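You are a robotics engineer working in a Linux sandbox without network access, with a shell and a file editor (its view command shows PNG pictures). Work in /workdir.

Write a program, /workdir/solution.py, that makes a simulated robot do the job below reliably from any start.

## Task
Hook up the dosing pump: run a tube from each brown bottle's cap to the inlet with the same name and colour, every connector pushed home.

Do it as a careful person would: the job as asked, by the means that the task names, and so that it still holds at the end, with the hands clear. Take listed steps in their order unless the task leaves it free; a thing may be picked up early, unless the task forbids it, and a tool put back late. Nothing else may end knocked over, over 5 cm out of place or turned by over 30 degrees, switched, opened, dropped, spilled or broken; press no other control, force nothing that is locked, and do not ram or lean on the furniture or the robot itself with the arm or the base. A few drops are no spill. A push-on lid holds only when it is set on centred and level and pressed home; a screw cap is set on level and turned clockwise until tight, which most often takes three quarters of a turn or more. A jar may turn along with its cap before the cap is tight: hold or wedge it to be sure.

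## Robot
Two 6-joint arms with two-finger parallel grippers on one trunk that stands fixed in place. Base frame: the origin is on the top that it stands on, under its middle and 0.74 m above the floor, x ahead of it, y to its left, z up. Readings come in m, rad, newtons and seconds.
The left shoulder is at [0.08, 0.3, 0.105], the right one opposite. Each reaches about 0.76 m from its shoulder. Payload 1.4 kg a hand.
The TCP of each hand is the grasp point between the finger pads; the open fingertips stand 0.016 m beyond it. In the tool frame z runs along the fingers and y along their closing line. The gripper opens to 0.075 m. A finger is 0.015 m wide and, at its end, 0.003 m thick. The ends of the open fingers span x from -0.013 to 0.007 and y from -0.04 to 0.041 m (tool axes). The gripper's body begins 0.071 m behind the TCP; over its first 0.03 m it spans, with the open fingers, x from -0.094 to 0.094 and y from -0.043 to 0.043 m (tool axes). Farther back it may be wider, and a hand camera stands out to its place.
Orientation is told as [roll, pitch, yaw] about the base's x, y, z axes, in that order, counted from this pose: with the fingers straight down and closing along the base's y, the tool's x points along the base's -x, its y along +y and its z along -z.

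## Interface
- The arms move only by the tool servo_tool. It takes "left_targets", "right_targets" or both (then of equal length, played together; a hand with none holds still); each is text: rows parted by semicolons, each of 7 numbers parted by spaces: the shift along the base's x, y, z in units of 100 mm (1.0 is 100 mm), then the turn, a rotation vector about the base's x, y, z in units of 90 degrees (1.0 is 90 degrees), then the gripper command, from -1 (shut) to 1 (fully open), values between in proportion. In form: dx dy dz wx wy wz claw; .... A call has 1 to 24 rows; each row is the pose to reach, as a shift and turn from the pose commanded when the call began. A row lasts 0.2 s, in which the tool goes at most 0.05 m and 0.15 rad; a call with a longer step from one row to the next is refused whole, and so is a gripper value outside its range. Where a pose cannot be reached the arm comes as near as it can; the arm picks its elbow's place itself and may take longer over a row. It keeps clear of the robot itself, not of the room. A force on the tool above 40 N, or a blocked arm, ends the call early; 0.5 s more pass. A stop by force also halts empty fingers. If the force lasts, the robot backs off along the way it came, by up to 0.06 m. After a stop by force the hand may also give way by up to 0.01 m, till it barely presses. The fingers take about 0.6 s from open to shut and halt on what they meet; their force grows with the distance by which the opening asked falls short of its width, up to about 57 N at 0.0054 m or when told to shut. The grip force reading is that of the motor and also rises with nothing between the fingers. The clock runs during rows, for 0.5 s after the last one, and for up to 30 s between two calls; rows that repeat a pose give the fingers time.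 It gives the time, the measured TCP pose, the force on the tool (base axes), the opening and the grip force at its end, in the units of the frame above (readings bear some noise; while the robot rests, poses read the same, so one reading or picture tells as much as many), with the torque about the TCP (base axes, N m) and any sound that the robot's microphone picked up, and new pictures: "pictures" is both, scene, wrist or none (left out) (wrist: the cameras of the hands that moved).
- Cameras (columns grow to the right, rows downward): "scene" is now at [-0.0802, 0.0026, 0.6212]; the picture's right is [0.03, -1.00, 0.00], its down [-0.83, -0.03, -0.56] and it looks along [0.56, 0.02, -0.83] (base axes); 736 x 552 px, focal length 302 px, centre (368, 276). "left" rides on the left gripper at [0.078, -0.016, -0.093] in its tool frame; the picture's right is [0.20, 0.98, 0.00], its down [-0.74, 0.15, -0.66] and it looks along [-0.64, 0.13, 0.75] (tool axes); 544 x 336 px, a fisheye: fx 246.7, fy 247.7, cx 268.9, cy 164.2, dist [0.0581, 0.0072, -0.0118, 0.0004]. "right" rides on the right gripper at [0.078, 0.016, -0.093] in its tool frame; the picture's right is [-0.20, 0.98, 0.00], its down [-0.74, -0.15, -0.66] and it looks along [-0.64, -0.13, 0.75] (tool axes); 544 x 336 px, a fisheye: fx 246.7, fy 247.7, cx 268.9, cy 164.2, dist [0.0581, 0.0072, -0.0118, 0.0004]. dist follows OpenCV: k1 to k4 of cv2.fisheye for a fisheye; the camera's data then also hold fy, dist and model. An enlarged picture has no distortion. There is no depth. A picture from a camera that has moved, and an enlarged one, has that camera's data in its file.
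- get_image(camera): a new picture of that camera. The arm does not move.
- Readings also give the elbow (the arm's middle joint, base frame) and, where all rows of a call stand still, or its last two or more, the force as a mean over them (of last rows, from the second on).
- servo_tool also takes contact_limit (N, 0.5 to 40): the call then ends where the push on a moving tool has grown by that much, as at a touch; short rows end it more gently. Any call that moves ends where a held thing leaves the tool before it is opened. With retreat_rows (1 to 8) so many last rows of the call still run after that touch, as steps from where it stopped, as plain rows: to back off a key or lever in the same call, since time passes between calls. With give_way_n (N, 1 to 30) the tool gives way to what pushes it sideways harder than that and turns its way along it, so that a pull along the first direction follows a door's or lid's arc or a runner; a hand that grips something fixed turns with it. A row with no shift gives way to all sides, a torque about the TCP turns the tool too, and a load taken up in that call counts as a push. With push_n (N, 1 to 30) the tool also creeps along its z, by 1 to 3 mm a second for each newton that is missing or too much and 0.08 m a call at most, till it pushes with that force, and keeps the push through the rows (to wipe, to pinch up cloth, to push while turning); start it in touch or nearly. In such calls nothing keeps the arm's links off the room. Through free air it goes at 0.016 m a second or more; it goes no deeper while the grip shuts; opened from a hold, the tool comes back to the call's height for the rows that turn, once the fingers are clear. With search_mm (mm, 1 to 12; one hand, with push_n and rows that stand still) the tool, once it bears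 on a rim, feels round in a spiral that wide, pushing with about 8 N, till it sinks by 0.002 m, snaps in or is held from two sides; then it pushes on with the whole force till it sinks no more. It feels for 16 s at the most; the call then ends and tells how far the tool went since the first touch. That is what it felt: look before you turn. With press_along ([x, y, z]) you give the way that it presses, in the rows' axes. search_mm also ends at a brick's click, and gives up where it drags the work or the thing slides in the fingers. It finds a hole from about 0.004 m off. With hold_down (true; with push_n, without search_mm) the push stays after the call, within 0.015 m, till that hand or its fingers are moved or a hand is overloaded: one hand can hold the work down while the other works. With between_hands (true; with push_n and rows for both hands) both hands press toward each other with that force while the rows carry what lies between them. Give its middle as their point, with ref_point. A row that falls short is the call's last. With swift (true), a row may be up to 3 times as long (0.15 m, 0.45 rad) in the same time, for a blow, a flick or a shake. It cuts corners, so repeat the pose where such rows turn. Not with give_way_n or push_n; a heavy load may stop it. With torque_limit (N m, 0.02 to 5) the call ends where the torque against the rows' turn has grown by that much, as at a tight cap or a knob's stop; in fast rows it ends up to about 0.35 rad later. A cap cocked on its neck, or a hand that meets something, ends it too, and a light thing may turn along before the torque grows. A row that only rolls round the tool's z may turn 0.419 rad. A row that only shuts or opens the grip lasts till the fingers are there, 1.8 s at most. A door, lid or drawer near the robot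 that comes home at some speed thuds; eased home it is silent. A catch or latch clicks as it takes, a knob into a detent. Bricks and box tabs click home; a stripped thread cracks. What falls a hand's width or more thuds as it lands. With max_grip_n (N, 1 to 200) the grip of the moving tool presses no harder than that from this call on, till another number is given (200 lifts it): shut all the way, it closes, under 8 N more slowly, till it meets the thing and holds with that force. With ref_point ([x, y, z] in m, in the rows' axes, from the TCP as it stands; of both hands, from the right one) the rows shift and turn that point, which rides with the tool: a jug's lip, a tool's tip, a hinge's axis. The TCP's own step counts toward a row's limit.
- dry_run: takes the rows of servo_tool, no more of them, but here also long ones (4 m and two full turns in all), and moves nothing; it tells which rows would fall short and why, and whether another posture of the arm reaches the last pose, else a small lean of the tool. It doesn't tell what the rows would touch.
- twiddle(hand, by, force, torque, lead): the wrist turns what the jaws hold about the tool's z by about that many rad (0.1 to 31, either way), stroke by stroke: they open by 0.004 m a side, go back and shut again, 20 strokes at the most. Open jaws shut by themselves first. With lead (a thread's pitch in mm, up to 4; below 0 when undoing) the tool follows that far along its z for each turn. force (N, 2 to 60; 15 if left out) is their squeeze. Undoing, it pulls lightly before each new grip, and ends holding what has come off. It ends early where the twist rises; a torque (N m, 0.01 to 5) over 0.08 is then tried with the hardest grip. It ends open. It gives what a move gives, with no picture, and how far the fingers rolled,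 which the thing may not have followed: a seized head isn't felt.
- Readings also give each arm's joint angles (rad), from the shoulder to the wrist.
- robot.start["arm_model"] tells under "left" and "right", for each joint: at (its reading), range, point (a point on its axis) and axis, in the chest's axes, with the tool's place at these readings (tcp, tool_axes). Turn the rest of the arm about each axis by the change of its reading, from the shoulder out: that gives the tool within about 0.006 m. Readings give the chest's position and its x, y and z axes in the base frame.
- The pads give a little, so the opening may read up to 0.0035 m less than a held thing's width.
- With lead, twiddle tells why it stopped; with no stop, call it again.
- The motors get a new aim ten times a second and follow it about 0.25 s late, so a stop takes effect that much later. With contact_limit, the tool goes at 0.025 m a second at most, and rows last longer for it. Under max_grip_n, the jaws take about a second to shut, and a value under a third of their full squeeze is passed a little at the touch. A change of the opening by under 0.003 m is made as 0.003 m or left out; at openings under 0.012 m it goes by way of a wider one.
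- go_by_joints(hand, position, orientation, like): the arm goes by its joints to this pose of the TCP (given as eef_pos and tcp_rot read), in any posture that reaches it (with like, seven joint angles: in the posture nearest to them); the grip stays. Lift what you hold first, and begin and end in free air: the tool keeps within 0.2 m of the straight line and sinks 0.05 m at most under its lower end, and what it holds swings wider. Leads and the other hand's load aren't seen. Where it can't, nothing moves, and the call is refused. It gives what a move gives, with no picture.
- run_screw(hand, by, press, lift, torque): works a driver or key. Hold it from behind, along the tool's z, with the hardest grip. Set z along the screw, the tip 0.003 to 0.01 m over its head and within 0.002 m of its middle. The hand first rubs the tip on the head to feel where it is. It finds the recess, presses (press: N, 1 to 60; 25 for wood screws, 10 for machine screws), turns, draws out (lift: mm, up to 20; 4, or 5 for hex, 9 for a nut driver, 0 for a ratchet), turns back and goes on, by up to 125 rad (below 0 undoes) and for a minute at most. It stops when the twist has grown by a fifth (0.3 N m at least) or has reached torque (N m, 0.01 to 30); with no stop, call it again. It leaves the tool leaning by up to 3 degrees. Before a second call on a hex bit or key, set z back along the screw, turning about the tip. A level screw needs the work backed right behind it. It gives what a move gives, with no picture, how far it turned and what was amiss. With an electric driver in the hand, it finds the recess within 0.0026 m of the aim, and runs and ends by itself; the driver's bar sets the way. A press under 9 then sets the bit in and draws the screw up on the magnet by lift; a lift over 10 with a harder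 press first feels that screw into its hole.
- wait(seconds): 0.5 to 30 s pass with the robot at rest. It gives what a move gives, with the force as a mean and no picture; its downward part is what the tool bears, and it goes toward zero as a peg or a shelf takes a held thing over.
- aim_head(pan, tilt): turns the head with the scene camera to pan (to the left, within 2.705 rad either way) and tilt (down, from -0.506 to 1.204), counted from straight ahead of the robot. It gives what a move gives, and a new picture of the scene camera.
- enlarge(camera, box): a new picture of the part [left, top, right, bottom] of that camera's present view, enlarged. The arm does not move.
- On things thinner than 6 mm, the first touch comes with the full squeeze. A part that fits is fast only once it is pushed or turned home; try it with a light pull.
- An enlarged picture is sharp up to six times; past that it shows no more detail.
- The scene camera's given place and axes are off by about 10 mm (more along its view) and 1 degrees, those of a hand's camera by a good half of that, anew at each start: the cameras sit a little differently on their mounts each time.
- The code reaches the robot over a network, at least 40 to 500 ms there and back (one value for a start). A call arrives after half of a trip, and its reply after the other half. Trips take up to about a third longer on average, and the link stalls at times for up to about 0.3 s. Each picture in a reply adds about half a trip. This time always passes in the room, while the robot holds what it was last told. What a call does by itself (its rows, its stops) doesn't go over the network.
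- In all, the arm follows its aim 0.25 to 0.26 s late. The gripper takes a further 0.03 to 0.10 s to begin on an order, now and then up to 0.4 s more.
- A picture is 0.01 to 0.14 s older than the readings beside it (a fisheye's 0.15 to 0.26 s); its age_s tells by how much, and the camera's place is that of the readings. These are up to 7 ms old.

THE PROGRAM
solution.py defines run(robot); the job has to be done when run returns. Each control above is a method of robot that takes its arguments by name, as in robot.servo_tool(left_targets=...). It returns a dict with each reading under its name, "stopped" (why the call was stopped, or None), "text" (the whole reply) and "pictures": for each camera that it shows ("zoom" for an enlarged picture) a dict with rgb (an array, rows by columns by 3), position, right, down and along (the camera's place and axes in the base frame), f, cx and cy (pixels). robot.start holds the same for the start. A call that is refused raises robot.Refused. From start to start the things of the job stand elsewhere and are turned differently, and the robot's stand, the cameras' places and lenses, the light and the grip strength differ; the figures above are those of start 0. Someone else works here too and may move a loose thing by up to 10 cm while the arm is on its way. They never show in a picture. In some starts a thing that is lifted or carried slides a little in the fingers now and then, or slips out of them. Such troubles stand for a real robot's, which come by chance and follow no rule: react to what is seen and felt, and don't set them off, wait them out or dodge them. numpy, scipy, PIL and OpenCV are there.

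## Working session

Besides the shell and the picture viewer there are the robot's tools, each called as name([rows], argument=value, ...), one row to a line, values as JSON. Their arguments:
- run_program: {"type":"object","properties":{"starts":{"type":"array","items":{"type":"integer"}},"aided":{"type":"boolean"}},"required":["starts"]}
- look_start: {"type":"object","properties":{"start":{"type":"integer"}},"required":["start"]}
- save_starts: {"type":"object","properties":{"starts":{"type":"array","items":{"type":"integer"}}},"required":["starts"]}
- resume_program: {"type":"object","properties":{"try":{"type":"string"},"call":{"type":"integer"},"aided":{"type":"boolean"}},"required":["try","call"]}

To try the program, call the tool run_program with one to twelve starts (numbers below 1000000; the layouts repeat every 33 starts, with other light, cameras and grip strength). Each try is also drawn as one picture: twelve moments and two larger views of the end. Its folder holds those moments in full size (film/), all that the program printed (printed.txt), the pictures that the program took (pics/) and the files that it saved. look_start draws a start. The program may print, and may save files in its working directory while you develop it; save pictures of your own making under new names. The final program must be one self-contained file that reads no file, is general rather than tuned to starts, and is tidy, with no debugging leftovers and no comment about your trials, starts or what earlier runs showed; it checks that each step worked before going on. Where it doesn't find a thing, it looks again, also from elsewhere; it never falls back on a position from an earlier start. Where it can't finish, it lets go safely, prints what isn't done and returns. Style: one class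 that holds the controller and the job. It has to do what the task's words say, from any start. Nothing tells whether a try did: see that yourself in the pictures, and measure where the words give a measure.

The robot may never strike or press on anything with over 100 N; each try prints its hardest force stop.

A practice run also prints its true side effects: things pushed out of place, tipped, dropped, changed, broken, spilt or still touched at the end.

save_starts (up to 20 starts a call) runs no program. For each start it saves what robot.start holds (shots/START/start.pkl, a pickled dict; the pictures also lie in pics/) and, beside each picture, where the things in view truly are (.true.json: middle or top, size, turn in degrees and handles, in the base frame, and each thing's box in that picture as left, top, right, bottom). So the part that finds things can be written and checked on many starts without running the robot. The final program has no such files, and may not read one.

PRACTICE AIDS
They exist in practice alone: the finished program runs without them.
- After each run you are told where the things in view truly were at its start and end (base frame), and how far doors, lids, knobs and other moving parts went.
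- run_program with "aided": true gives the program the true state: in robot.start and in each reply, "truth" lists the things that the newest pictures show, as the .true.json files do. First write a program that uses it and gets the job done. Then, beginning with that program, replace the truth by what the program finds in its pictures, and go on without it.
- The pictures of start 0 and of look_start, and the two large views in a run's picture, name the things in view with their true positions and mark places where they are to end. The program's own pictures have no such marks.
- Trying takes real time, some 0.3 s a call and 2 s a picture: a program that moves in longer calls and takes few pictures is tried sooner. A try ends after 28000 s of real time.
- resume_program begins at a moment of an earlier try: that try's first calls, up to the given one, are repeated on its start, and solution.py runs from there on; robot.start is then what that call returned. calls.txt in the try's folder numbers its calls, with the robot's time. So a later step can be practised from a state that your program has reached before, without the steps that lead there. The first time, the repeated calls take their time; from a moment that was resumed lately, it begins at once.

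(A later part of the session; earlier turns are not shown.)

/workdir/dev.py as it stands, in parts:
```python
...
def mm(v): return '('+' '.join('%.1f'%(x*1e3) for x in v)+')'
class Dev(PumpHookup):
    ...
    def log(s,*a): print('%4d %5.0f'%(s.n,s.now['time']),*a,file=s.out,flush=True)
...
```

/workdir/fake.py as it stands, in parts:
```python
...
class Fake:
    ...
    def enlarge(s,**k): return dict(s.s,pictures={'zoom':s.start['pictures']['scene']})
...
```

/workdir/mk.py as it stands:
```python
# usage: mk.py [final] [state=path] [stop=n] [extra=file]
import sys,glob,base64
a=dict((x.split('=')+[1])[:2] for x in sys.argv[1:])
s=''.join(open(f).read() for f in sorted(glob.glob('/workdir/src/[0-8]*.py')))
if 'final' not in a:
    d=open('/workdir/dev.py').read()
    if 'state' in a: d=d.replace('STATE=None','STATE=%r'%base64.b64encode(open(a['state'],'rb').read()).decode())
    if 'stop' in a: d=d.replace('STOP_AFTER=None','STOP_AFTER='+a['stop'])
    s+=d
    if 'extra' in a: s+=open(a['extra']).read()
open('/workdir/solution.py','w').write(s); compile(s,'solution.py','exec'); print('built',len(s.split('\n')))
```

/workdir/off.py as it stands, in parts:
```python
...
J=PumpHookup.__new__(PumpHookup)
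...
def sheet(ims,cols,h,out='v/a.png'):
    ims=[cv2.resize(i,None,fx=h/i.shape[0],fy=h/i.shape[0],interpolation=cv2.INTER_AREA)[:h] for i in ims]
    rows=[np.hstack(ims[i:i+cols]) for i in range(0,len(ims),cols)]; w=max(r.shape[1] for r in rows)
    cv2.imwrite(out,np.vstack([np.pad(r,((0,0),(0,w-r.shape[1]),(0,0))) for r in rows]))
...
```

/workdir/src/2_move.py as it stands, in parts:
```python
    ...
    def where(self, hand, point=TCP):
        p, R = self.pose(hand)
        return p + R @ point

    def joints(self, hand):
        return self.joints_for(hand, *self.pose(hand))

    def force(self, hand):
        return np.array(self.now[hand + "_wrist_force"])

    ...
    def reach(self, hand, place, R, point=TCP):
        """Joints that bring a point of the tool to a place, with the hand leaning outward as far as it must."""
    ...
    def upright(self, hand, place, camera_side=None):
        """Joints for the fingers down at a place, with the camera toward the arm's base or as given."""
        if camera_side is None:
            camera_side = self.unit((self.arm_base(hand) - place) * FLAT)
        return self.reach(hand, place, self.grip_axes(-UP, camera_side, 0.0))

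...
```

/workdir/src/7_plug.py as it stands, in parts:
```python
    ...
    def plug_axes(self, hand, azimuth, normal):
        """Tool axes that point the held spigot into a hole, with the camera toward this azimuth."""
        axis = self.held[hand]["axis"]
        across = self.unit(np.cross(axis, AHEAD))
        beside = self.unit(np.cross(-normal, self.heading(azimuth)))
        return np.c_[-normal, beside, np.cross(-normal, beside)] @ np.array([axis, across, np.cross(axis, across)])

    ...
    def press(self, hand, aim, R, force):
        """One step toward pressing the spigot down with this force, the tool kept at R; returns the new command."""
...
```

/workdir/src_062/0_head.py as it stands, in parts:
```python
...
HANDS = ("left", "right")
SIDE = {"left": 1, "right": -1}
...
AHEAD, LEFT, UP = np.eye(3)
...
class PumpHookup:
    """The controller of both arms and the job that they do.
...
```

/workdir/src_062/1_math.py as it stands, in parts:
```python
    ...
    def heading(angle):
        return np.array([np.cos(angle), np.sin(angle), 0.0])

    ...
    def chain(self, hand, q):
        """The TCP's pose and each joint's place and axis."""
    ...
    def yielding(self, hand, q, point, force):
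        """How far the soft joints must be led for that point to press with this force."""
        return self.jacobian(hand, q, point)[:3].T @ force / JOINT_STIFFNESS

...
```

resume_program(try="063_start56", call=492, aided=true)

```text
start 56: the program ran to its end; ended at 839 s after 106 calls; force stops 2, the hardest at 40 N; side effects: none; picture: runs/064_start56/film.png
truly, at the start (base frame, m): feed tube middle [0.263, -0.021, 0.003]; tube connector middle [0.296, -0.266, 0.006], turned 6.0 degrees; tube connector middle [0.224, 0.223, 0.006], turned -175.0 degrees; feed tube middle [0.369, -0.038, 0.003]; tube connector middle [0.418, -0.28, 0.006], turned 11.0 degrees; tube connector middle [0.307, 0.2, 0.006], turned -161.0 degrees; feed tube middle [0.327, 0.065, 0.003]; tube connector middle [0.311, -0.181, 0.006], turned -4.0 degrees; tube connector middle [0.342, 0.312, 0.006], turned 177.0 degrees; feed tube middle [0.258, 0.086, 0.004]; tube connector middle [0.256, -0.161, 0.006], turned 0.0 degrees; tube connector middle [0.262, 0.333, 0.006], turned -178.0 degrees; catch bottle middle [0.3, -0.383, 0.046], turned 90.0 degrees; catch bottle middle [0.3, -0.467, 0.046], turned 90.0 degrees; marine feed bottle middle [0.175, 0.295, 0.055], turned 90.0 degrees; violet feed bottle middle [0.175, 0.215, 0.055], turned 90.0 degrees
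truly, at the end (base frame, m): feed tube middle [0.242, 0.118, 0.135]; tube connector middle [0.143, 0.021, 0.086], turned -78.0 degrees; tube connector middle [0.175, 0.215, 0.113], turned -79.0 degrees; feed tube middle [0.219, -0.071, 0.18]; tube connector middle [0.175, -0.195, 0.113], turned -39.0 degrees; tube connector middle [0.141, 0.07, 0.087], turned -60.0 degrees; feed tube middle [0.327, 0.066, 0.003]; tube connector middle [0.311, -0.181, 0.006], turned -4.0 degrees; tube connector middle [0.342, 0.312, 0.006], turned 177.0 degrees; feed tube middle [0.246, -0.074, 0.139]; tube connector middle [0.175, -0.115, 0.113], turned -68.0 degrees; tube connector middle [0.145, -0.029, 0.086], turned -58.0 degrees; scent card middle [0.275, 0.525, 0.033], turned 90.0 degrees; yellow divider middle [0.305, 0.525, 0.03], turned 90.0 degrees; yellow divider middle [0.335, 0.525, 0.03], turned 90.0 degrees; black divider middle [0.365, 0.525, 0.03], turned 90.0 degrees
stopped early
```

```bash
cd /workdir && grep -B1 -A0 "watch\|press" runs/064_start56/log.txt | grep -v '^--' | cut -c1-200 | sed -n 1,32p; python3 - <<'EOF'
from off import *
F=sorted(glob.glob('runs/064_start56/w_*.png')); ims=[]
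for f in F[:8]+F[8::8]:
    im=cv2.imread(f); cv2.putText(im,f[-8:-4],(5,30),0,1,(0,0,255),2); ims.append(im)
sheet(ims[:12],4,300)
EOF
```

```text
 506   755     tip-hole (8.5 1.9 9.2) true (149.0 72.0 106.0) yaw -59.0 tilt 2
 508   758    FORCE [-0.4 -0.8  6.4] [ 0.2 -0.2 -0.6] ['bear_down', 'bear_down', 'watching']
 517   767     on hole (-0.6 -0.3 -2.2) F [ 0.  -0.1  3.4]
 518   768     press 6 tip (-0.3 0.1 -0.8) F [ 0.5 -0.5  5.5] rot [-0.2 -0.1 -0.1]
 519   769     press 11 tip (-0.4 0.0 -3.3) F [ 0.   1.5 12.1] rot [0.1 0.1 0.2]
 520   771     press 15 tip (0.0 1.9 -3.9) F [-0.2 -1.  13.3] rot [ 0.7  0.  -0.2]
 521   772    TXT heard: snap
 521   772   watch [([0.141, 0.071, 0.086], 2, [0.068, 0.104])] (136.3 75.5 104.2) 0.0103 (376.3 -165.7 164.8) [-0.7 -0.4 15.1] [ 0.2 -0.2 -0.1]
 521   772     press 18 tip (-0.7 1.3 -8.1) F [-0.7 -0.4 15.1] rot [0.7 0.3 0.1]
 522   774   watch [([0.141, 0.071, 0.086], 2, [0.068, 0.104])] (135.6 74.5 104.8) 0.0103 (376.3 -165.7 164.8) [ 0.4 -0.9  8.7] [-0.2 -0.1 -0.5]
 522   774     press 7 tip (-1.4 0.1 -7.6) F [ 0.4 -0.9  8.7] rot [ 0.2  0.3 -0.1]
 523   776   watch [([0.141, 0.071, 0.086], 2, [0.068, 0.104])] (136.0 74.0 105.2) 0.0103 (376.3 -165.7 164.8) [1.3 0.2 2.3] [-0.4 -0.5 -0.5]
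 523   776     press 1 tip (-0.9 -0.6 -7.1) F [1.3 0.2 2.3] rot [-0.1  0.2  0.1]
 523   776   insert True
 524   777   watch [([0.141, 0.071, 0.086], 2, [0.068, 0.104])] (137.9 66.6 105.8) 0.0304 (376.3 -165.7 164.8) [-0.1 -0.8 -0.3] [ 0.2  0.6 -0.7]
 525   779   watch [([0.141, 0.071, 0.086], 2, [0.068, 0.104])] (138.8 65.6 126.7) 0.0304 (376.3 -165.7 164.8) [-0.8 -0.4 -0.4] [-1.1  0.7 -0.6]
 526   781   watch [([0.141, 0.071, 0.086], 2, [0.068, 0.104])] (136.3 62.5 310.1) 0.0304 (376.3 -165.6 164.8) [ 0.1  0.1 -1.8] [-0.2 -1.2 -0.3]
 526   781 --- step 17
 527   786   watch [([0.141, 0.071, 0.086], 1, [0.068, 0.104])] (279.8 578.0 269.1) 0.0304 (376.2 -165.4 164.8) [0.1 0.3 0. ] [ 0.   0.  -0.2]
 528   791   watch [([0.143, 0.069, 0.087], 11, [0.068, 0.106])] (279.7 578.2 268.8) 0.0304 (247.7 -168.4 202.8) [ 0.5  0.  -0.1] [-1.4  2.1 -1.1]
 529   791 plug right cap (184.7 -208.3 104.0) az 210
 530   794   watch [([0.142, 0.07, 0.087], 5, [0.069, 0.106])] (279.6 578.3 268.6) 0.0304 (193.3 -207.7 212.0) [ 1.2 -0.3  0. ] [-0.1  0.3  0.8]
 531   796   watch [([0.141, 0.07, 0.087], 4, [0.069, 0.106])] (279.4 578.1 268.3) 0.0304 (165.9 -206.8 216.7) [-0.4 -0.8  0. ] [ 0.5 -0.1  1.5]
 532   796   inspect right True ('(0.4 0.9 15.6)', 9.2, -0.3, 0.86) w 0.0103
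 533   798   watch [([0.141, 0.07, 0.087], 4, [0.069, 0.106])] (279.3 578.2 268.2) 0.0304 (168.7 -204.4 183.9) [-0.2  0.1  0.2] [ 0.2 -0.2  0. ]
 534   798   sight right cap guess (172.7 -201.0 104.8) ('(-0.4 -1.0 1.3)', [3.2, 0.4])
 535   800   watch [([0.141, 0.07, 0.087], 4, [0.069, 0.106])] (279.3 578.2 268.1) 0.0304 (174.3 -205.0 157.8) [ 0.  -1.6  0. ] [-0.2  0.4  1.4]
 536   800   sight right cap guess (174.8 -201.7 106.2) ('(-2.4 0.6 0.7)', [3.7, 0.0])
 537   802   watch [([0.141, 0.07, 0.087], 4, [0.069, 0.106])] (279.2 578.3 268.0) 0.0304 (180.9 -199.2 147.6) [ 0.8 -1.1  0.2] [-0.2 -0.3  0.2]
 538   802     tip-hole (6.4 3.7 7.6) true (184.0 -191.0 128.0) yaw -38.0 tilt 3
 539   804   watch [([0.141, 0.07, 0.087], 4, [0.069, 0.106])] (279.3 578.1 268.0) 0.0304 (181.6 -198.8 141.6) [-0.4 -1.1 -0.1] [-0.1  0.1 -0.1]
 540   806   watch [([0.141, 0.07, 0.087], 4, [0.069, 0.106])] (279.3 578.1 268.0) 0.0304 (181.7 -198.9 141.4) [0.1 0.2 0.3] [0.3 1.  5.6]
```

View /workdir/v/a.png

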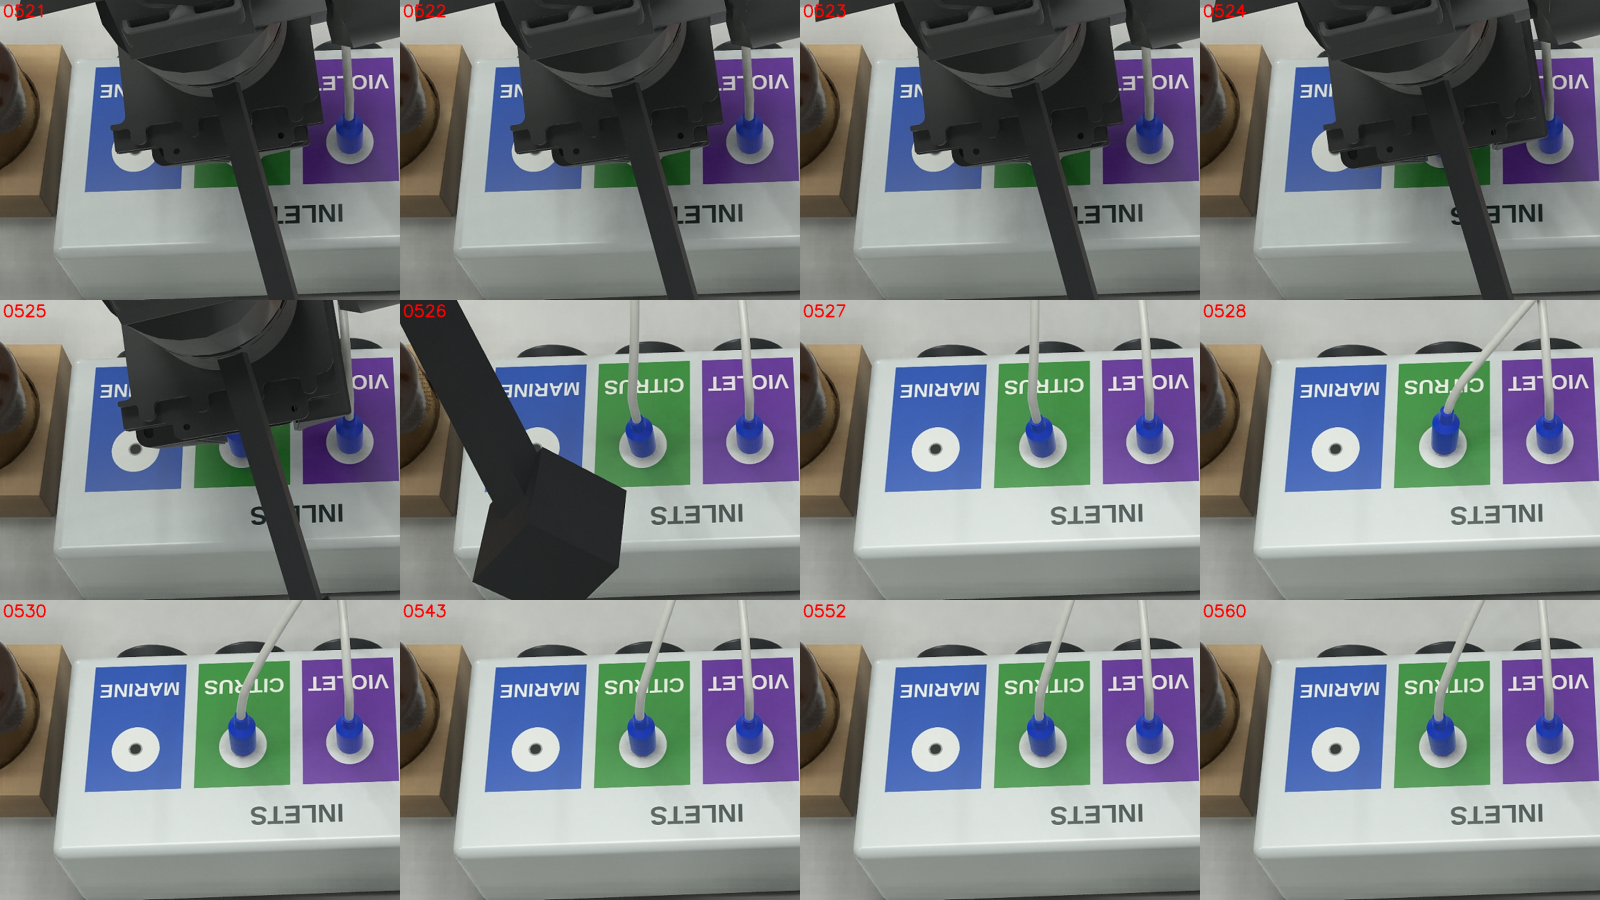

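```bash
cd /workdir && cat > xs.py <<'EOF'

# watch the tube while the hand travels
_call=Dev.call
def watching(s,control,**k):
    r=_call(s,control,**k)
    w=[x.name for x in traceback.extract_stack()]
    if control=='servo_tool' and not {'press','bear_down','insert'}&set(w):
        z=s.robot.enlarge(camera='scene',box=[200,130,560,400])
        P=[(t['centre'],t['tilt']) for t in z.get('truth') or [] if 'connector' in t['name'] and t['centre'][2]<0.1 and t['centre'][2]>0.08 and t['tilt']>2]
        s.log('  watch',P,mm(s.where('left')),mm(s.where('right')),s.force('left'),s.force('right'))
        cv2.imwrite('w_%04d.jpg'%s.n,np.asarray(z['pictures']['zoom']['rgb'])[...,::-1])
    return r
Dev.call=watching
_play=PumpHookup.play
def play_short(s,paths,**k):
    if 'travel' in [x.name for x in traceback.extract_stack()] and len(paths)==1 and s.held[list(paths)[0]]:
        h=list(paths)[0]; Q=np.linspace(paths[h][0],paths[h][-1],4)
        for a,b in zip(Q,Q[1:]): _play(s,{h:[a,b]},**k)
        return None
    return _play(s,paths,**k)
PumpHookup.play=play_short
EOF
mv src src_new && cp -r src_062 src && python3 mk.py state=runs/063_start56/state_527.pkl stop=18 extra=xs.py; rm -r src; mv src_new src; cat wm.py
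```

```text
built 1494
# wm.py run cols n1 n2 ...: montage of watch pictures
import sys,glob
from PIL import Image,ImageDraw
d='runs/'+sys.argv[1]; cols=int(sys.argv[2]); fs=sorted(glob.glob(d+'/w_*.jpg'))
if len(sys.argv)>3:
    want=set()
    for a in sys.argv[3:]:
        p=a.split('-'); want|=set(range(int(p[0]),int(p[-1])+1))
    fs=[f for f in fs if int(f[-8:-4]) in want]
w=1500//cols; ims=[Image.open(f) for f in fs]; h=int(w*ims[0].size[1]/ims[0].size[0])
M=Image.new('RGB',(w*cols,h*((len(ims)+cols-1)//cols)))
for i,(f,im) in enumerate(zip(fs,ims)):
    im=im.resize((w,h)); ImageDraw.Draw(im).text((3,3),f[-8:-4],fill='yellow'); M.paste(im,(i%cols*w,i//cols*h))
M.save('v/a.png'); print(len(ims))
```

resume_program(try="063_start56", call=527, aided=true)

```text
start 56: the program ran to its end; ended at 848 s after 60 calls; force stops 0; side effects: none; picture: runs/065_start56/film.png
truly, at the start (base frame, m): feed tube middle [0.263, -0.021, 0.003]; tube connector middle [0.296, -0.266, 0.006], turned 6.0 degrees; tube connector middle [0.224, 0.223, 0.006], turned -175.0 degrees; feed tube middle [0.369, -0.038, 0.003]; tube connector middle [0.418, -0.28, 0.006], turned 11.0 degrees; tube connector middle [0.307, 0.2, 0.006], turned -161.0 degrees; feed tube middle [0.327, 0.065, 0.003]; tube connector middle [0.311, -0.181, 0.006], turned -4.0 degrees; tube connector middle [0.342, 0.312, 0.006], turned 177.0 degrees; feed tube middle [0.258, 0.086, 0.004]; tube connector middle [0.256, -0.161, 0.006], turned 0.0 degrees; tube connector middle [0.262, 0.333, 0.006], turned -178.0 degrees; catch bottle middle [0.3, -0.383, 0.046], turned 90.0 degrees; catch bottle middle [0.3, -0.467, 0.046], turned 90.0 degrees; marine feed bottle middle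 [0.175, 0.295, 0.055], turned 90.0 degrees; violet feed bottle middle [0.175, 0.215, 0.055], turned 90.0 degrees
truly, at the end (base frame, m): feed tube middle [0.242, 0.118, 0.135]; tube connector middle [0.143, 0.021, 0.086], turned -78.0 degrees; tube connector middle [0.175, 0.215, 0.113], turned -79.0 degrees; feed tube middle [0.219, -0.07, 0.181]; tube connector middle [0.175, -0.195, 0.113], turned -39.0 degrees; tube connector middle [0.141, 0.07, 0.088], turned -60.0 degrees; feed tube middle [0.327, 0.066, 0.003]; tube connector middle [0.311, -0.181, 0.006], turned -4.0 degrees; tube connector middle [0.342, 0.312, 0.006], turned 177.0 degrees; feed tube middle [0.246, -0.074, 0.139]; tube connector middle [0.175, -0.115, 0.113], turned -68.0 degrees; tube connector middle [0.145, -0.029, 0.086], turned -58.0 degrees; scent card middle [0.275, 0.525, 0.033], turned 90.0 degrees; yellow divider middle [0.305, 0.525, 0.03], turned 90.0 degrees; yellow divider middle [0.335, 0.525, 0.03], turned 90.0 degrees; black divider middle [0.365, 0.525, 0.03], turned 90.0 degrees
stopped early
```

```bash
cd /workdir && grep "watch\|plug" runs/065_start56/log.txt | cut -c1-170 | head -14; python3 wm.py 065_start56 3 528-537
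```

```text
 528   787   watch [([0.141, 0.07, 0.086], 3)] (279.8 577.9 268.6) (376.3 -165.5 163.1) [ 0.2 -0.1  1.6] [-1.2 -0.1 -0.5]
 529   790   watch [([0.141, 0.07, 0.086], 3)] (279.4 578.2 268.4) (332.6 -173.6 180.7) [-0.3  0.   0.6] [0.3 1.7 0.6]
 530   792   watch [([0.141, 0.07, 0.086], 3)] (279.4 578.2 268.2) (288.4 -174.9 193.7) [ 0.3 -0.3  0.2] [1.7 1.2 1.1]
 531   794   watch [([0.143, 0.069, 0.087], 11)] (279.4 578.3 268.1) (246.1 -168.0 202.0) [-0.3 -0.6  0. ] [-0.8  2.7 -0.2]
 532   794 plug right cap (184.7 -208.3 104.0) az 210
 533   797   watch [([0.142, 0.07, 0.087], 5)] (279.3 578.5 268.2) (195.8 -207.5 212.5) [ 0.5 -0.7 -0.1] [ 0.9 -0.3  1.1]
 534   798   watch [([0.141, 0.07, 0.087], 4)] (279.2 578.5 268.1) (165.1 -207.2 217.0) [ 1.1 -0.4  0.4] [0.6 0.4 0.1]
 536   801   watch [([0.141, 0.07, 0.087], 4)] (279.2 578.5 268.0) (169.0 -203.7 183.3) [ 0.1 -0.1  0.6] [0.4 0.6 0.3]
 538   803   watch [([0.141, 0.07, 0.087], 4)] (279.2 578.6 267.9) (173.9 -205.3 157.7) [ 0.  -0.9  0. ] [-0.4  0.5  0.9]
 539   804   watch [([0.141, 0.07, 0.087], 4)] (279.2 578.6 267.8) (175.5 -203.4 157.8) [ 0.  -1.1  0.8] [0.  0.  0.7]
 541   806   watch [([0.141, 0.07, 0.087], 4)] (279.2 578.6 267.7) (181.9 -198.5 148.4) [0.1 0.2 0.4] [ 0.2 -0.1  0. ]
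 544   809    FORCE [ 0.2 -0.7 -0.2] [-0.1  0.9  6.8] ['bear_down', 'play_short', 'watching']
 565   837   watch [([0.141, 0.07, 0.088], 3)] (279.1 578.5 267.7) (172.4 -202.3 133.9) [-0.5 -0.3 -0.7] [ 1.1 -0.1  0.1]
 566   838   watch [([0.141, 0.07, 0.088], 3)] (279.1 578.5 267.7) (171.9 -202.3 154.9) [ 0.4 -0.1  0.5] [-0.5 -1.2 -1.4]
7
```

View /workdir/v/a.png

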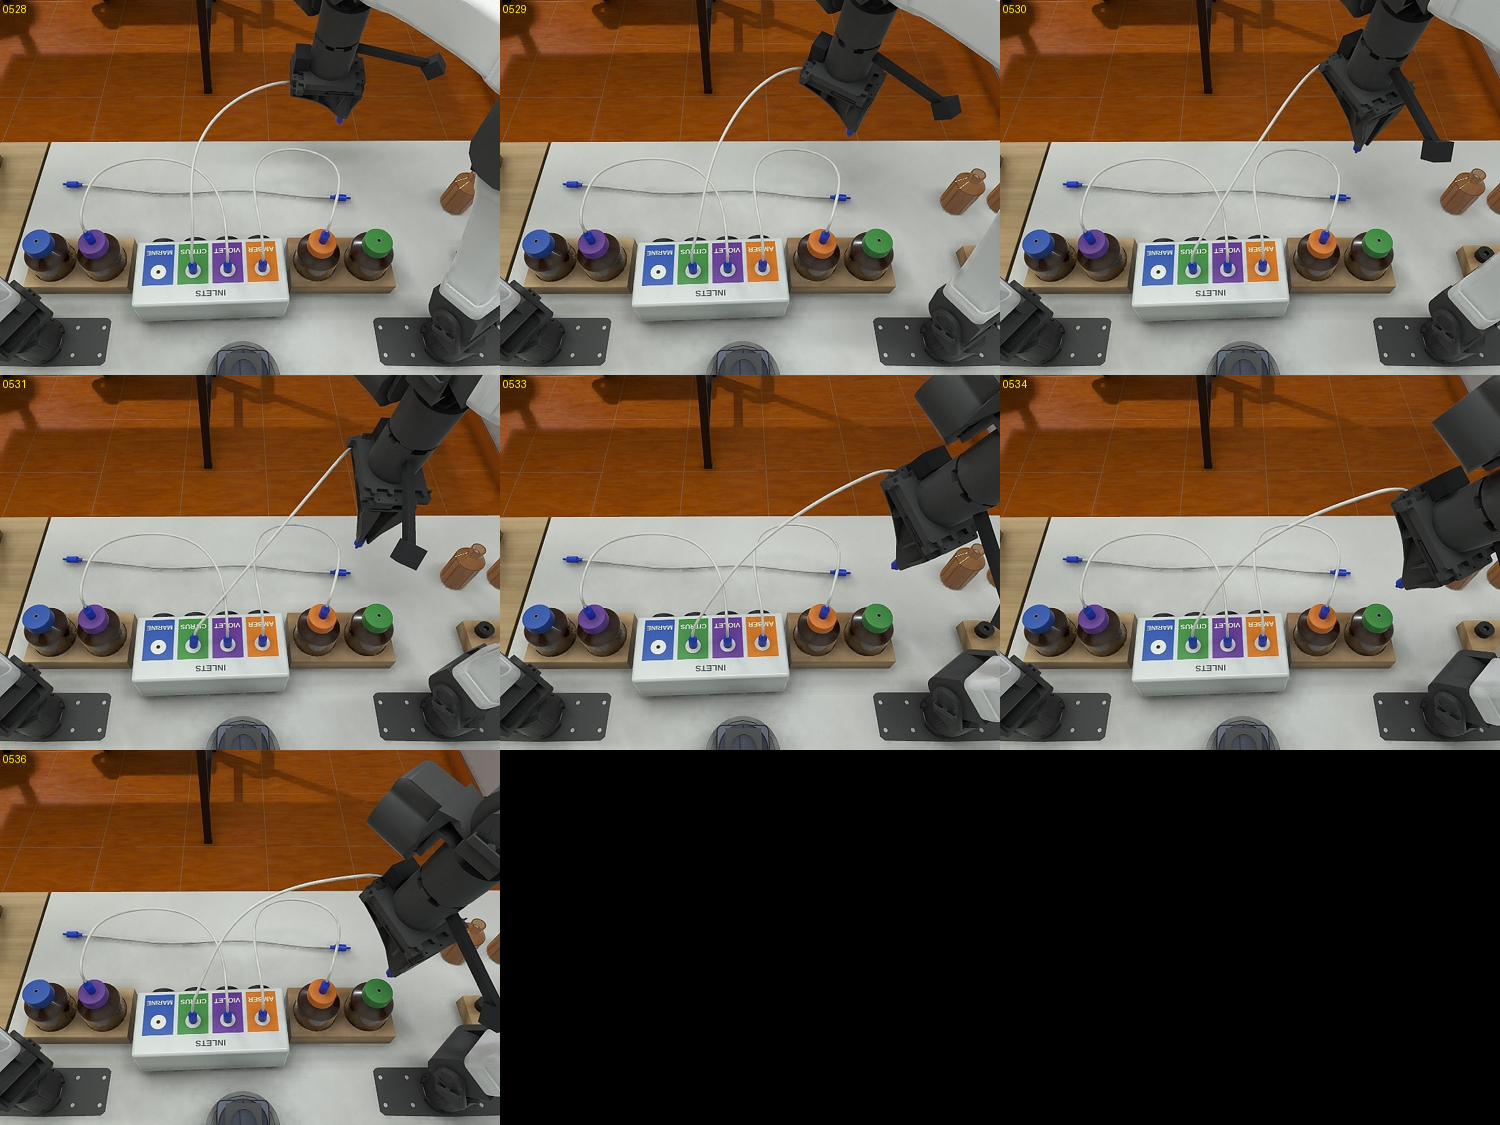

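```bash
cd /workdir && cat > xs.py <<'EOF'

_ph=Dev.push_home
def ph(s,hand,R):
    r=_ph(s,hand,R)
    q=s.joints(hand); aim=q+s.yielding(hand,q,s.held[hand]['tip'],-s.force(hand))
    def look():
        z=s.robot.enlarge(camera='scene',box=[250,250,400,360])
        s.log('  true',[(t['centre'],t['tilt'],t['foot_top_z']) for t in z['truth'] if 'connector' in t['name'] and abs(t['centre'][1]-0.072)<0.01 and t['centre'][0]<0.2],[(t['centre'],t['tilt']) for t in z['truth'] if 'pump' in t['name']])
    for seq in ((-3,-5,0,6,12,0),(-4,-6,-7,0,6,12,16,0),(-5,-7,-8,-9,0,6,12,16,0),(-5,-8,-9,-10,-11,0,6,12,16,0)):
        for f in seq: aim=s.press(hand,aim,R,f); look()
    raise KeyboardInterrupt
Dev.push_home=ph
EOF
mv src src_new && cp -r src_062 src && python3 mk.py state=runs/063_start56/state_492.pkl stop=18 extra=xs.py; rm -r src; mv src_new src
```

```text
built 1485
```

resume_program(try="063_start56", call=492, aided=true)

```text
start 56: the program ran to its end; ended at 917 s after 177 calls; force stops 0; side effects: feed tube a is still touched; feed tube b is still touched; feed tube is still touched; picture: runs/066_start56/film.png
truly, at the start (base frame, m): feed tube middle [0.263, -0.021, 0.003]; tube connector middle [0.296, -0.266, 0.006], turned 6.0 degrees; tube connector middle [0.224, 0.223, 0.006], turned -175.0 degrees; feed tube middle [0.369, -0.038, 0.003]; tube connector middle [0.418, -0.28, 0.006], turned 11.0 degrees; tube connector middle [0.307, 0.2, 0.006], turned -161.0 degrees; feed tube middle [0.327, 0.065, 0.003]; tube connector middle [0.311, -0.181, 0.006], turned -4.0 degrees; tube connector middle [0.342, 0.312, 0.006], turned 177.0 degrees; feed tube middle [0.258, 0.086, 0.004]; tube connector middle [0.256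, -0.161, 0.006], turned 0.0 degrees; tube connector middle [0.262, 0.333, 0.006], turned -178.0 degrees; catch bottle middle [0.3, -0.383, 0.046], turned 90.0 degrees; catch bottle middle [0.3, -0.467, 0.046], turned 90.0 degrees; marine feed bottle middle [0.175, 0.295, 0.055], turned 90.0 degrees; violet feed bottle middle [0.175, 0.215, 0.055], turned 90.0 degrees
truly, at the end (base frame, m): feed tube middle [0.242, 0.118, 0.135]; tube connector middle [0.143, 0.021, 0.086], turned -78.0 degrees; tube connector middle [0.175, 0.215, 0.113], turned -79.0 degrees; feed tube middle [0.369, -0.001, 0.273]; tube connector middle [0.376, -0.159, 0.145], turned 18.0 degrees; tube connector middle [0.283, 0.07, 0.258], turned -59.0 degrees; feed tube middle [0.327, 0.066, 0.003]; tube connector middle [0.311, -0.181, 0.006], turned -4.0 degrees; tube connector middle [0.342, 0.312, 0.006], turned 177.0 degrees; feed tube middle [0.246, -0.074, 0.139]; tube connector middle [0.175, -0.115, 0.113], turned -68.0 degrees; tube connector middle [0.145, -0.029, 0.086], turned -58.0 degrees; citrus feed bottle middle [0.175, -0.195, 0.055], turned 90.0 degrees; amber feed bottle middle [0.175, -0.115, 0.055], turned 90.0 degrees; dosing pump middle [0.148, 0.046, 0.039], turned 92.0 degrees; catch bottle middle [0.3, -0.383, 0.046], turned 90.0 degrees
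stopped early
```

```bash
cd /workdir && grep "press\|TXT\| true \[" runs/066_start56/log.txt | sed 's/rot.*//' | cut -c12-120 | tr '\n' ' ' | sed 's/    press/\npress/g; s/  */ /g' | head -44
```

```text
 TXT left hand would fall short: row 6 (row 6: the arm would meet the robot's body; short by 0.005 m and 0. 
press 6 tip (-1.1 0.1 -1.0) F [ 0.6 -0.3 3.7] 
press 11 tip (-0.9 0.2 -3.7) F [-0.3 -0.8 11.3] 
press 15 tip (-2.1 -0.4 -5.1) F [ 1.9 0.5 13.6] TXT heard: snap 
press 18 tip (-0.1 0.2 -8.6) F [-1. 0.2 16.1] 
press 8 tip (-0.2 0.1 -8.2) F [-0.7 -0.6 8.2] 
press 1 tip (-1.3 -0.7 -8.0) F [0.9 0.5 0.5] 
press -3 tip (-0.5 -0.9 -7.8) F [ 0.1 -0.6 -2. ] true [([0.141, 0.071, 0.086], 2, [0.068, 0.104])] [([0.148, 0.046, 0.039], 0)] 
press -5 tip (-0.7 -1.4 -7.6) F [-0.8 0.5 -6.7] true [([0.141, 0.071, 0.086], 2, [0.068, 0.104])] [([0.148, 0.046, 0.039], 0)] 
press 0 tip (-0.9 -0.6 -7.9) F [ 1.3 -0.8 -0.4] true [([0.141, 0.071, 0.086], 2, [0.068, 0.104])] [([0.148, 0.046, 0.039], 0)] 
press 6 tip (-0.5 -0.6 -8.3) F [-0.6 0.4 7.4] true [([0.141, 0.071, 0.086], 2, [0.068, 0.104])] [([0.148, 0.046, 0.039], 0)] 
press 12 tip (-1.0 -0.4 -8.8) F [ 0. -0.3 11.8] true [([0.141, 0.071, 0.086], 2, [0.068, 0.104])] [([0.148, 0.046, 0.039], 0)] 
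press 0 tip (-0.5 -0.9 -7.8) F [-0.2 -0.2 0.4] true [([0.141, 0.071, 0.086], 2, [0.068, 0.104])] [([0.148, 0.046, 0.039], 0)] 
press -4 tip (-1.1 -1.4 -7.6) F [ 0.6 0.9 -5.3] true [([0.141, 0.071, 0.086], 2, [0.068, 0.104])] [([0.148, 0.046, 0.039], 0)] 
press -6 tip (-0.4 -1.2 -7.5) F [ 1. 0.3 -6.5] true [([0.141, 0.071, 0.086], 2, [0.068, 0.104])] [([0.148, 0.046, 0.039], 0)] 
press -7 tip (0.3 -1.2 -7.7) F [-0.9 -0.3 -6.9] true [([0.141, 0.071, 0.086], 2, [0.068, 0.104])] [([0.149, 0.046, 0.039], 0)] 
press 0 tip (-0.2 -0.5 -8.0) F [-1.2 0.4 -0.8] true [([0.141, 0.071, 0.086], 2, [0.068, 0.104])] [([0.149, 0.046, 0.039], 0)] 
press 6 tip (-0.9 1.0 -8.5) F [-0.9 -0.3 6.8] true [([0.141, 0.071, 0.086], 2, [0.068, 0.104])] [([0.149, 0.046, 0.039], 0)] 
press 12 tip (-1.8 1.0 -8.8) F [ 1.4 -1.1 14.1] true [([0.141, 0.071, 0.086], 2, [0.068, 0.104])] [([0.149, 0.046, 0.039], 0)] 
press 16 tip (-1.2 -0.1 -9.1) F [-1.8 1.2 15.8] true [([0.141, 0.071, 0.086], 2, [0.068, 0.104])] [([0.149, 0.046, 0.039], 0)] 
press 0 tip (-1.8 -0.0 -8.1) F [ 0.8 -0.2 -1.2] true [([0.141, 0.071, 0.086], 2, [0.068, 0.104])] [([0.149, 0.046, 0.039], 0)] 
press -5 tip (-0.6 -0.6 -8.0) F [ 1.4 0.5 -6.2] true [([0.141, 0.071, 0.086], 2, [0.068, 0.104])] [([0.148, 0.046, 0.039], 0)] 
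press -7 tip (0.8 -0.2 -7.6) F [-0.6 -0.8 -6.2] true [([0.141, 0.071, 0.086], 2, [0.068, 0.104])] [([0.148, 0.046, 0.039], 0)] 
press -8 tip (0.3 -0.7 -7.5) F [-0.5 1.1 -7.2] true [([0.141, 0.071, 0.086], 2, [0.068, 0.104])] [([0.148, 0.046, 0.039], 0)] 
press -9 tip (0.5 0.4 -7.2) F [-0.8 -0.2 -7.1] true [([0.141, 0.071, 0.087], 2, [0.068, 0.105])] [([0.148, 0.046, 0.039], 0)] 
press 0 tip (-1.0 0.9 -7.7) F [ 1.4 -0.9 -2.2] true [([0.141, 0.071, 0.087], 2, [0.068, 0.105])] [([0.148, 0.046, 0.039], 0)] 
press 6 tip (-0.8 -0.1 -7.9) F [0.6 0.3 6.6] true [([0.141, 0.071, 0.087], 2, [0.068, 0.105])] [([0.148, 0.046, 0.039], 0)] 
press 12 tip (-0.5 0.3 -8.9) F [-0.6 -1.1 12.5] true [([0.141, 0.071, 0.086], 2, [0.068, 0.104])] [([0.148, 0.046, 0.039], 0)] 
press 16 tip (-1.3 -0.1 -9.0) F [-1.1 0.2 15.6] true [([0.141, 0.071, 0.086], 2, [0.068, 0.104])] [([0.148, 0.046, 0.039], 0)] 
press 0 tip (-1.9 -0.9 -8.1) F [ 0.2 1.1 -1.2] true [([0.141, 0.071, 0.086], 2, [0.068, 0.104])] [([0.148, 0.046, 0.039], 0)] 
press -5 tip (-0.8 -0.4 -7.9) F [ 0.6 0.1 -4.4] true [([0.141, 0.071, 0.086], 2, [0.068, 0.104])] [([0.148, 0.046, 0.039], 0)] 
press -8 tip (-0.4 -0.6 -6.8) F [ 0.2 1.1 -8.1] true [([0.141, 0.071, 0.087], 2, [0.069, 0.105])] [([0.148, 0.046, 0.039], 0)] 
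press -9 tip (-0.3 0.6 -5.6) F [ 0.6 -1.2 -8.1] true [([0.141, 0.071, 0.088], 2, [0.07, 0.106])] [([0.148, 0.046, 0.039], 0)] 
press -10 tip (0.7 -0.7 -4.1) F [ 0. 0.9 -7.2] true [([0.141, 0.071, 0.09], 2, [0.072, 0.108])] [([0.148, 0.046, 0.039], 0)] TXT heard: pop 
press -11 tip (10.3 -5.3 13.3) F [ 0.5 -0.1 -0.2] true [([0.15, 0.066, 0.108], 3, [0.09, 0.126])] [([0.148, 0.046, 0.039], 0)] 
press 0 tip (16.3 -8.4 16.9) F [-0.5 -0.1 -0.6] true [([0.156, 0.063, 0.111], 3, [0.093, 0.13])] [([0.148, 0.046, 0.039], 0)] 
press 6 tip (6.2 1.6 4.3) F [0.2 0.7 0.4] true [([0.148, 0.071, 0.099], 4, [0.08, 0.117])] [([0.148, 0.046, 0.039], 0)] 
press 12 tip (4.7 5.4 0.1) F [ 0.4 -1.1 10.4] true [([0.147, 0.075, 0.095], 4, [0.076, 0.114])] [([0.148, 0.046, 0.039], 0)] 
press 16 tip (3.8 4.2 -0.1) F [-0.2 0.2 16.4] true [([0.146, 0.076, 0.095], 3, [0.077, 0.113])] [([0.148, 0.046, 0.039], 0)] 
press 0 tip (8.3 -5.1 2.4) F [ 0.1 -0.3 -0.4] true [([0.15, 0.067, 0.097], 3, [0.078, 0.115])] [([0.148, 0.046, 0.039], 0)] 
```

```bash
cd /workdir && awk '$1>=486 && $1<=507' runs/063_start44/log.txt | cut -c1-170; echo; awk '$1>=330 && $1<=349' runs/063_start61/log.txt | cut -c1-170; echo; awk '$1>=100 && $1<=110' runs/063_start58/log.txt | cut -c1-170; grep -B8 "lost its" runs/062_start55/log.txt | cut -c1-170
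```

```text
 488   788   -> True w 0.0104
 491   797   span 0.473 [-1.2 -1.2 -0.6] [-0.3  0.4 -1.1]
 492   798 share True
 492   798 --- step 14
 495   806   inspect left True ('(3.9 0.3 16.6)', 60.4, 1.6, 0.84) w 0.01
 495   806 swing left 18 (451.0 299.9 0.2)
 498   812     bear_down True from (-0.4 0.0 39.1) to (6.9 0.1 22.8) F [-0.1  0.4  2.4]
 505   822     felt 4 from (460.8 299.5 2.7) to (452.3 300.3 2.1) level -8.6 F [2.8 0.  0. ]
 506   824 STOP stopped in row 3 (left hand): the held thing left the tool; the commanded pose is now the measured one
 507   826 SAY the left hand has lost its connector
 507   826 --- step 15

 330   472   inspect left True ('(1.8 0.4 13.3)', 61.0, 2.4, 0.69) w 0.0101
 330   472 swing left 8 (451.5 309.5 0.1)
 334   479     bear_down True from (0.9 0.1 45.7) to (5.5 0.1 26.5) F [0.5 0.  2.4]
 341   487     felt 4 from (459.7 310.2 0.9) to (450.4 310.3 2.6) level -5.0 F [2.5 0.3 0.1]
 342   489     rocked 62 (13.8 0.0 2.4) F [ 1.2  0.5 -0.3] w 0.011
 343   490     rocked 61 (13.4 0.0 2.1) F [ 2.3 -0.9 -0.3] w 0.011
 344   492     rocked 40 (6.0 0.0 -3.6) F [2.1 0.1 0.4] w 0.011
 345   493     rocked 30 (1.8 0.0 -2.2) F [ 2.7  0.3 -1. ] w 0.011
 346   495     rocked 18 (-3.0 0.0 -0.4) F [ 2.  -0.1  0.1] w 0.0113
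 347   496     rocked 6 (-7.6 0.0 0.9) F [ 2.5 -0.2  0.8] w 0.0113
 349   498 SAY the left hand has lost its connector
 349   498 --- step 10

 104   162   closing; apex off (-0.4 1.3 -1.2) z 3.0 F [-0.6 -1.   0.5]
 108   167   -> True w 0.0105
 109   169 STOP stopped in row 5 (left hand): the held thing left the tool; the commanded pose is now the measured one
 110   170 SAY the left hand has lost its connector
 110   170 --- step 2
 674  1144 pick left (363.4 96.9 5.9) True score 0.0220 open 0.020 roll 0.00
 689  1168   closing; apex off (0.8 -1.7 -0.6) z 2.9 F [0.1 0.1 0.2]
 693  1174   -> True w 0.0103
 696  1183 STOP stopped in row 10 (right hand): the held thing left the tool; the commanded pose is now the measured one
 696  1183    TXT heard: thud
 696  1183   span 0.502 [ 0.6 -1.1  0.6] [ 0.5  0.2 -0.3]
 697  1184 share True
 697  1184 --- step 20
 698  1186 SAY the right hand has lost its connector
```

```bash
cd /workdir && cat src/1_math.py; cat > tt.py <<'EOF'
from off import *
J.held={h:dict(axis=np.array([np.sin(.17),0,np.cos(.17)]),tip=np.array([0.001,0,0.033])) for h in HANDS}
EXIT=np.array([-0.095,0,-0.065])
def d(h,q,t):
    p,R=J.chain(h,q)[:2]; return np.linalg.norm(p+R@EXIT-t)
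for row in (0.175,0.225):
  for h,cap,iy in (('right',-0.195,0.075),('right',-0.115,-0.025),('left',0.215,0.025),('left',0.295,0.125)):
    place=np.array([row,cap,0.104]); t=np.array([row-0.04,iy,0.104]); s=SIDE[h]
    q0=J.upright(h,np.array([row+0.19,iy+0.235*s,0.16]),J.heading(1.6*s))
    q1=J.upright(h,place+[0.06,-0.02*s,0.085],J.heading(np.pi-0.8*s))
    out=[]
    for az in (150,180,210):
        q2=J.reach(h,place+[0.015,0,0.055],J.plug_axes(h,np.radians(az),UP),J.held[h]['tip'])
        out.append('%d: %.3f z%.3f'%(az,max(d(h,q,t) for q in np.linspace(q1,q2,8)),min(J.chain(h,q)[0][2] for q in np.linspace(q1,q2,8))))
    print(row,cap,'travel %.3f'%max(d(h,q,t) for q in np.linspace(q0,q1,8)),q1.round(2),'lean %.0f'%np.degrees(np.arccos(-J.chain(h,q1)[1][2,2])),out)
EOF
python3 tt.py
```

```text
    # ---------------------------------------------------------------- geometry

    @staticmethod
    def unit(v):
        return np.asarray(v, float) / np.linalg.norm(v)

    @staticmethod
    def turn(vector):
        return Rotation.from_rotvec(vector).as_matrix()

    @staticmethod
    def turn_of(R):
        return Rotation.from_matrix(R).as_rotvec()

    @staticmethod
    def heading(angle):
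        return np.array([np.cos(angle), np.sin(angle), 0.0])

    @staticmethod
    def grip_axes(axis, camera_side, angle):
        """Tool axes that hold a spigot along `axis`, at `angle` from the fingers."""
        z = np.cos(angle) * axis - np.sin(angle) * camera_side
        x = np.sin(angle) * axis + np.cos(angle) * camera_side
        return np.c_[x, np.cross(z, x), z]

    @staticmethod
    def arm_base(hand):
        return np.array([0.06, 0.3 * SIDE[hand], 0.0])

    def joints_for(self, hand, p, R):
        """Closed-form inverse kinematics; where the pose is out of reach, the elbow comes out straight."""
        w = p - R @ TCP_OFFSET - self.arm_base(hand)
        yaw = np.arctan2(w[1], w[0])
        out, left = self.heading(yaw), self.heading(yaw + np.pi / 2)
        x, z = R[:, 0], R[:, 2]
        pitch = np.arctan2(-z[2], z @ out)
        under = -np.sin(pitch) * out - np.cos(pitch) * UP
        roll = np.arctan2(x @ np.cross(z, under), x @ under)
        a = w @ out - WRIST * np.cos(pitch) - SHOULDER[0]
        b = w[2] + WRIST * np.sin(pitch) - SHOULDER[1]
        d = np.clip(np.hypot(a, b), 0.02, UPPER_ARM + FOREARM - 1e-6)
        shoulder = np.arctan2(a, b) - np.arccos((UPPER_ARM**2 + d * d - FOREARM**2) / (2 * UPPER_ARM * d))
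        elbow = np.pi + FOREARM_BEND - np.arccos((UPPER_ARM**2 + FOREARM**2 - d * d) / (2 * UPPER_ARM * FOREARM))
        wrist = (pitch - shoulder - elbow + 1.5 * np.pi) % (2 * np.pi) - np.pi
        return np.array([yaw, shoulder, elbow, wrist, np.arcsin(np.clip(z @ left, -1, 1)), roll])

    def chain(self, hand, q):
        """The TCP's pose and each joint's place and axis."""
        out, left = self.heading(q[0]), self.heading(q[0] + np.pi / 2)
        pitches = np.cumsum([q[1] - np.pi / 2, q[2] - FOREARM_BEND, q[3] + FOREARM_BEND, np.pi / 2])
        upper, fore, link, under = (np.cos(a) * out - np.sin(a) * UP for a in pitches)
        base = self.arm_base(hand)
        shoulder = base + SHOULDER[0] * out + SHOULDER[1] * UP
        elbow = shoulder + UPPER_ARM * upper
        pitch_joint = elbow + FOREARM * fore
        wrist = pitch_joint + WRIST * link
        z = np.cos(q[4]) * link + np.sin(q[4]) * left
        x = np.cos(q[5]) * under + np.sin(q[5]) * np.cross(z, under)
        R = np.c_[x, np.cross(z, x), z]
        places = np.array([base, shoulder, elbow, pitch_joint, wrist, wrist])
        return wrist + R @ TCP_OFFSET, R, places, np.array([UP, left, left, left, -under, z])

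    def jacobian(self, hand, q, point):
        """Motion of a point that is given in the tool frame, per joint."""
        p, R, places, axes = self.chain(hand, q)
        return np.vstack([np.cross(axes, p + R @ point - places).T, axes.T])

    def yielding(self, hand, q, point, force):
        """How far the soft joints must be led for that point to press with this force."""
        return self.jacobian(hand, q, point)[:3].T @ force / JOINT_STIFFNESS

    @staticmethod
    def joint_room(q):
        return min((q - JOINT_LOW).min(), (JOINT_HIGH - q).min())

0.175 -0.195 travel 0.297 [ 0.65 -0.13  1.68  1.47 -0.   -0.15] lean 7 ['150: 0.381 z0.189', '180: 0.349 z0.189', '210: 0.313 z0.189']
0.175 -0.115 travel 0.297 [0.85 0.08 1.47 1.47 0.   0.05] lean 7 ['150: 0.247 z0.189', '180: 0.234 z0.189', '210: 0.228 z0.189']
0.175 0.215 travel 0.297 [-0.59 -0.17  1.71  1.48  0.01  0.21] lean 7 ['150: 0.259 z0.189', '180: 0.290 z0.189', '210: 0.314 z0.189']
0.175 0.295 travel 0.297 [-0.29 -0.33  1.83  1.48  0.02  0.52] lean 9 ['150: 0.244 z0.189', '180: 0.272 z0.189', '210: 0.293 z0.189']
0.225 -0.195 travel 0.295 [ 0.55  0.04  1.51  1.49 -0.   -0.25] lean 6 ['150: 0.375 z0.189', '180: 0.345 z0.189', '210: 0.311 z0.189']
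0.225 -0.115 travel 0.296 [ 0.75  0.2   1.34  1.47 -0.   -0.05] lean 8 ['150: 0.246 z0.189', '180: 0.232 z0.189', '210: 0.227 z0.189']
0.225 0.215 travel 0.296 [-0.49  0.01  1.55  1.48  0.01  0.31] lean 6 ['150: 0.257 z0.189', '180: 0.286 z0.189', '210: 0.310 z0.189']
0.225 0.295 travel 0.295 [-0.23 -0.12  1.67  1.47  0.01  0.57] lean 7 ['150: 0.245 z0.189', '180: 0.273 z0.189', '210: 0.294 z0.189']
```

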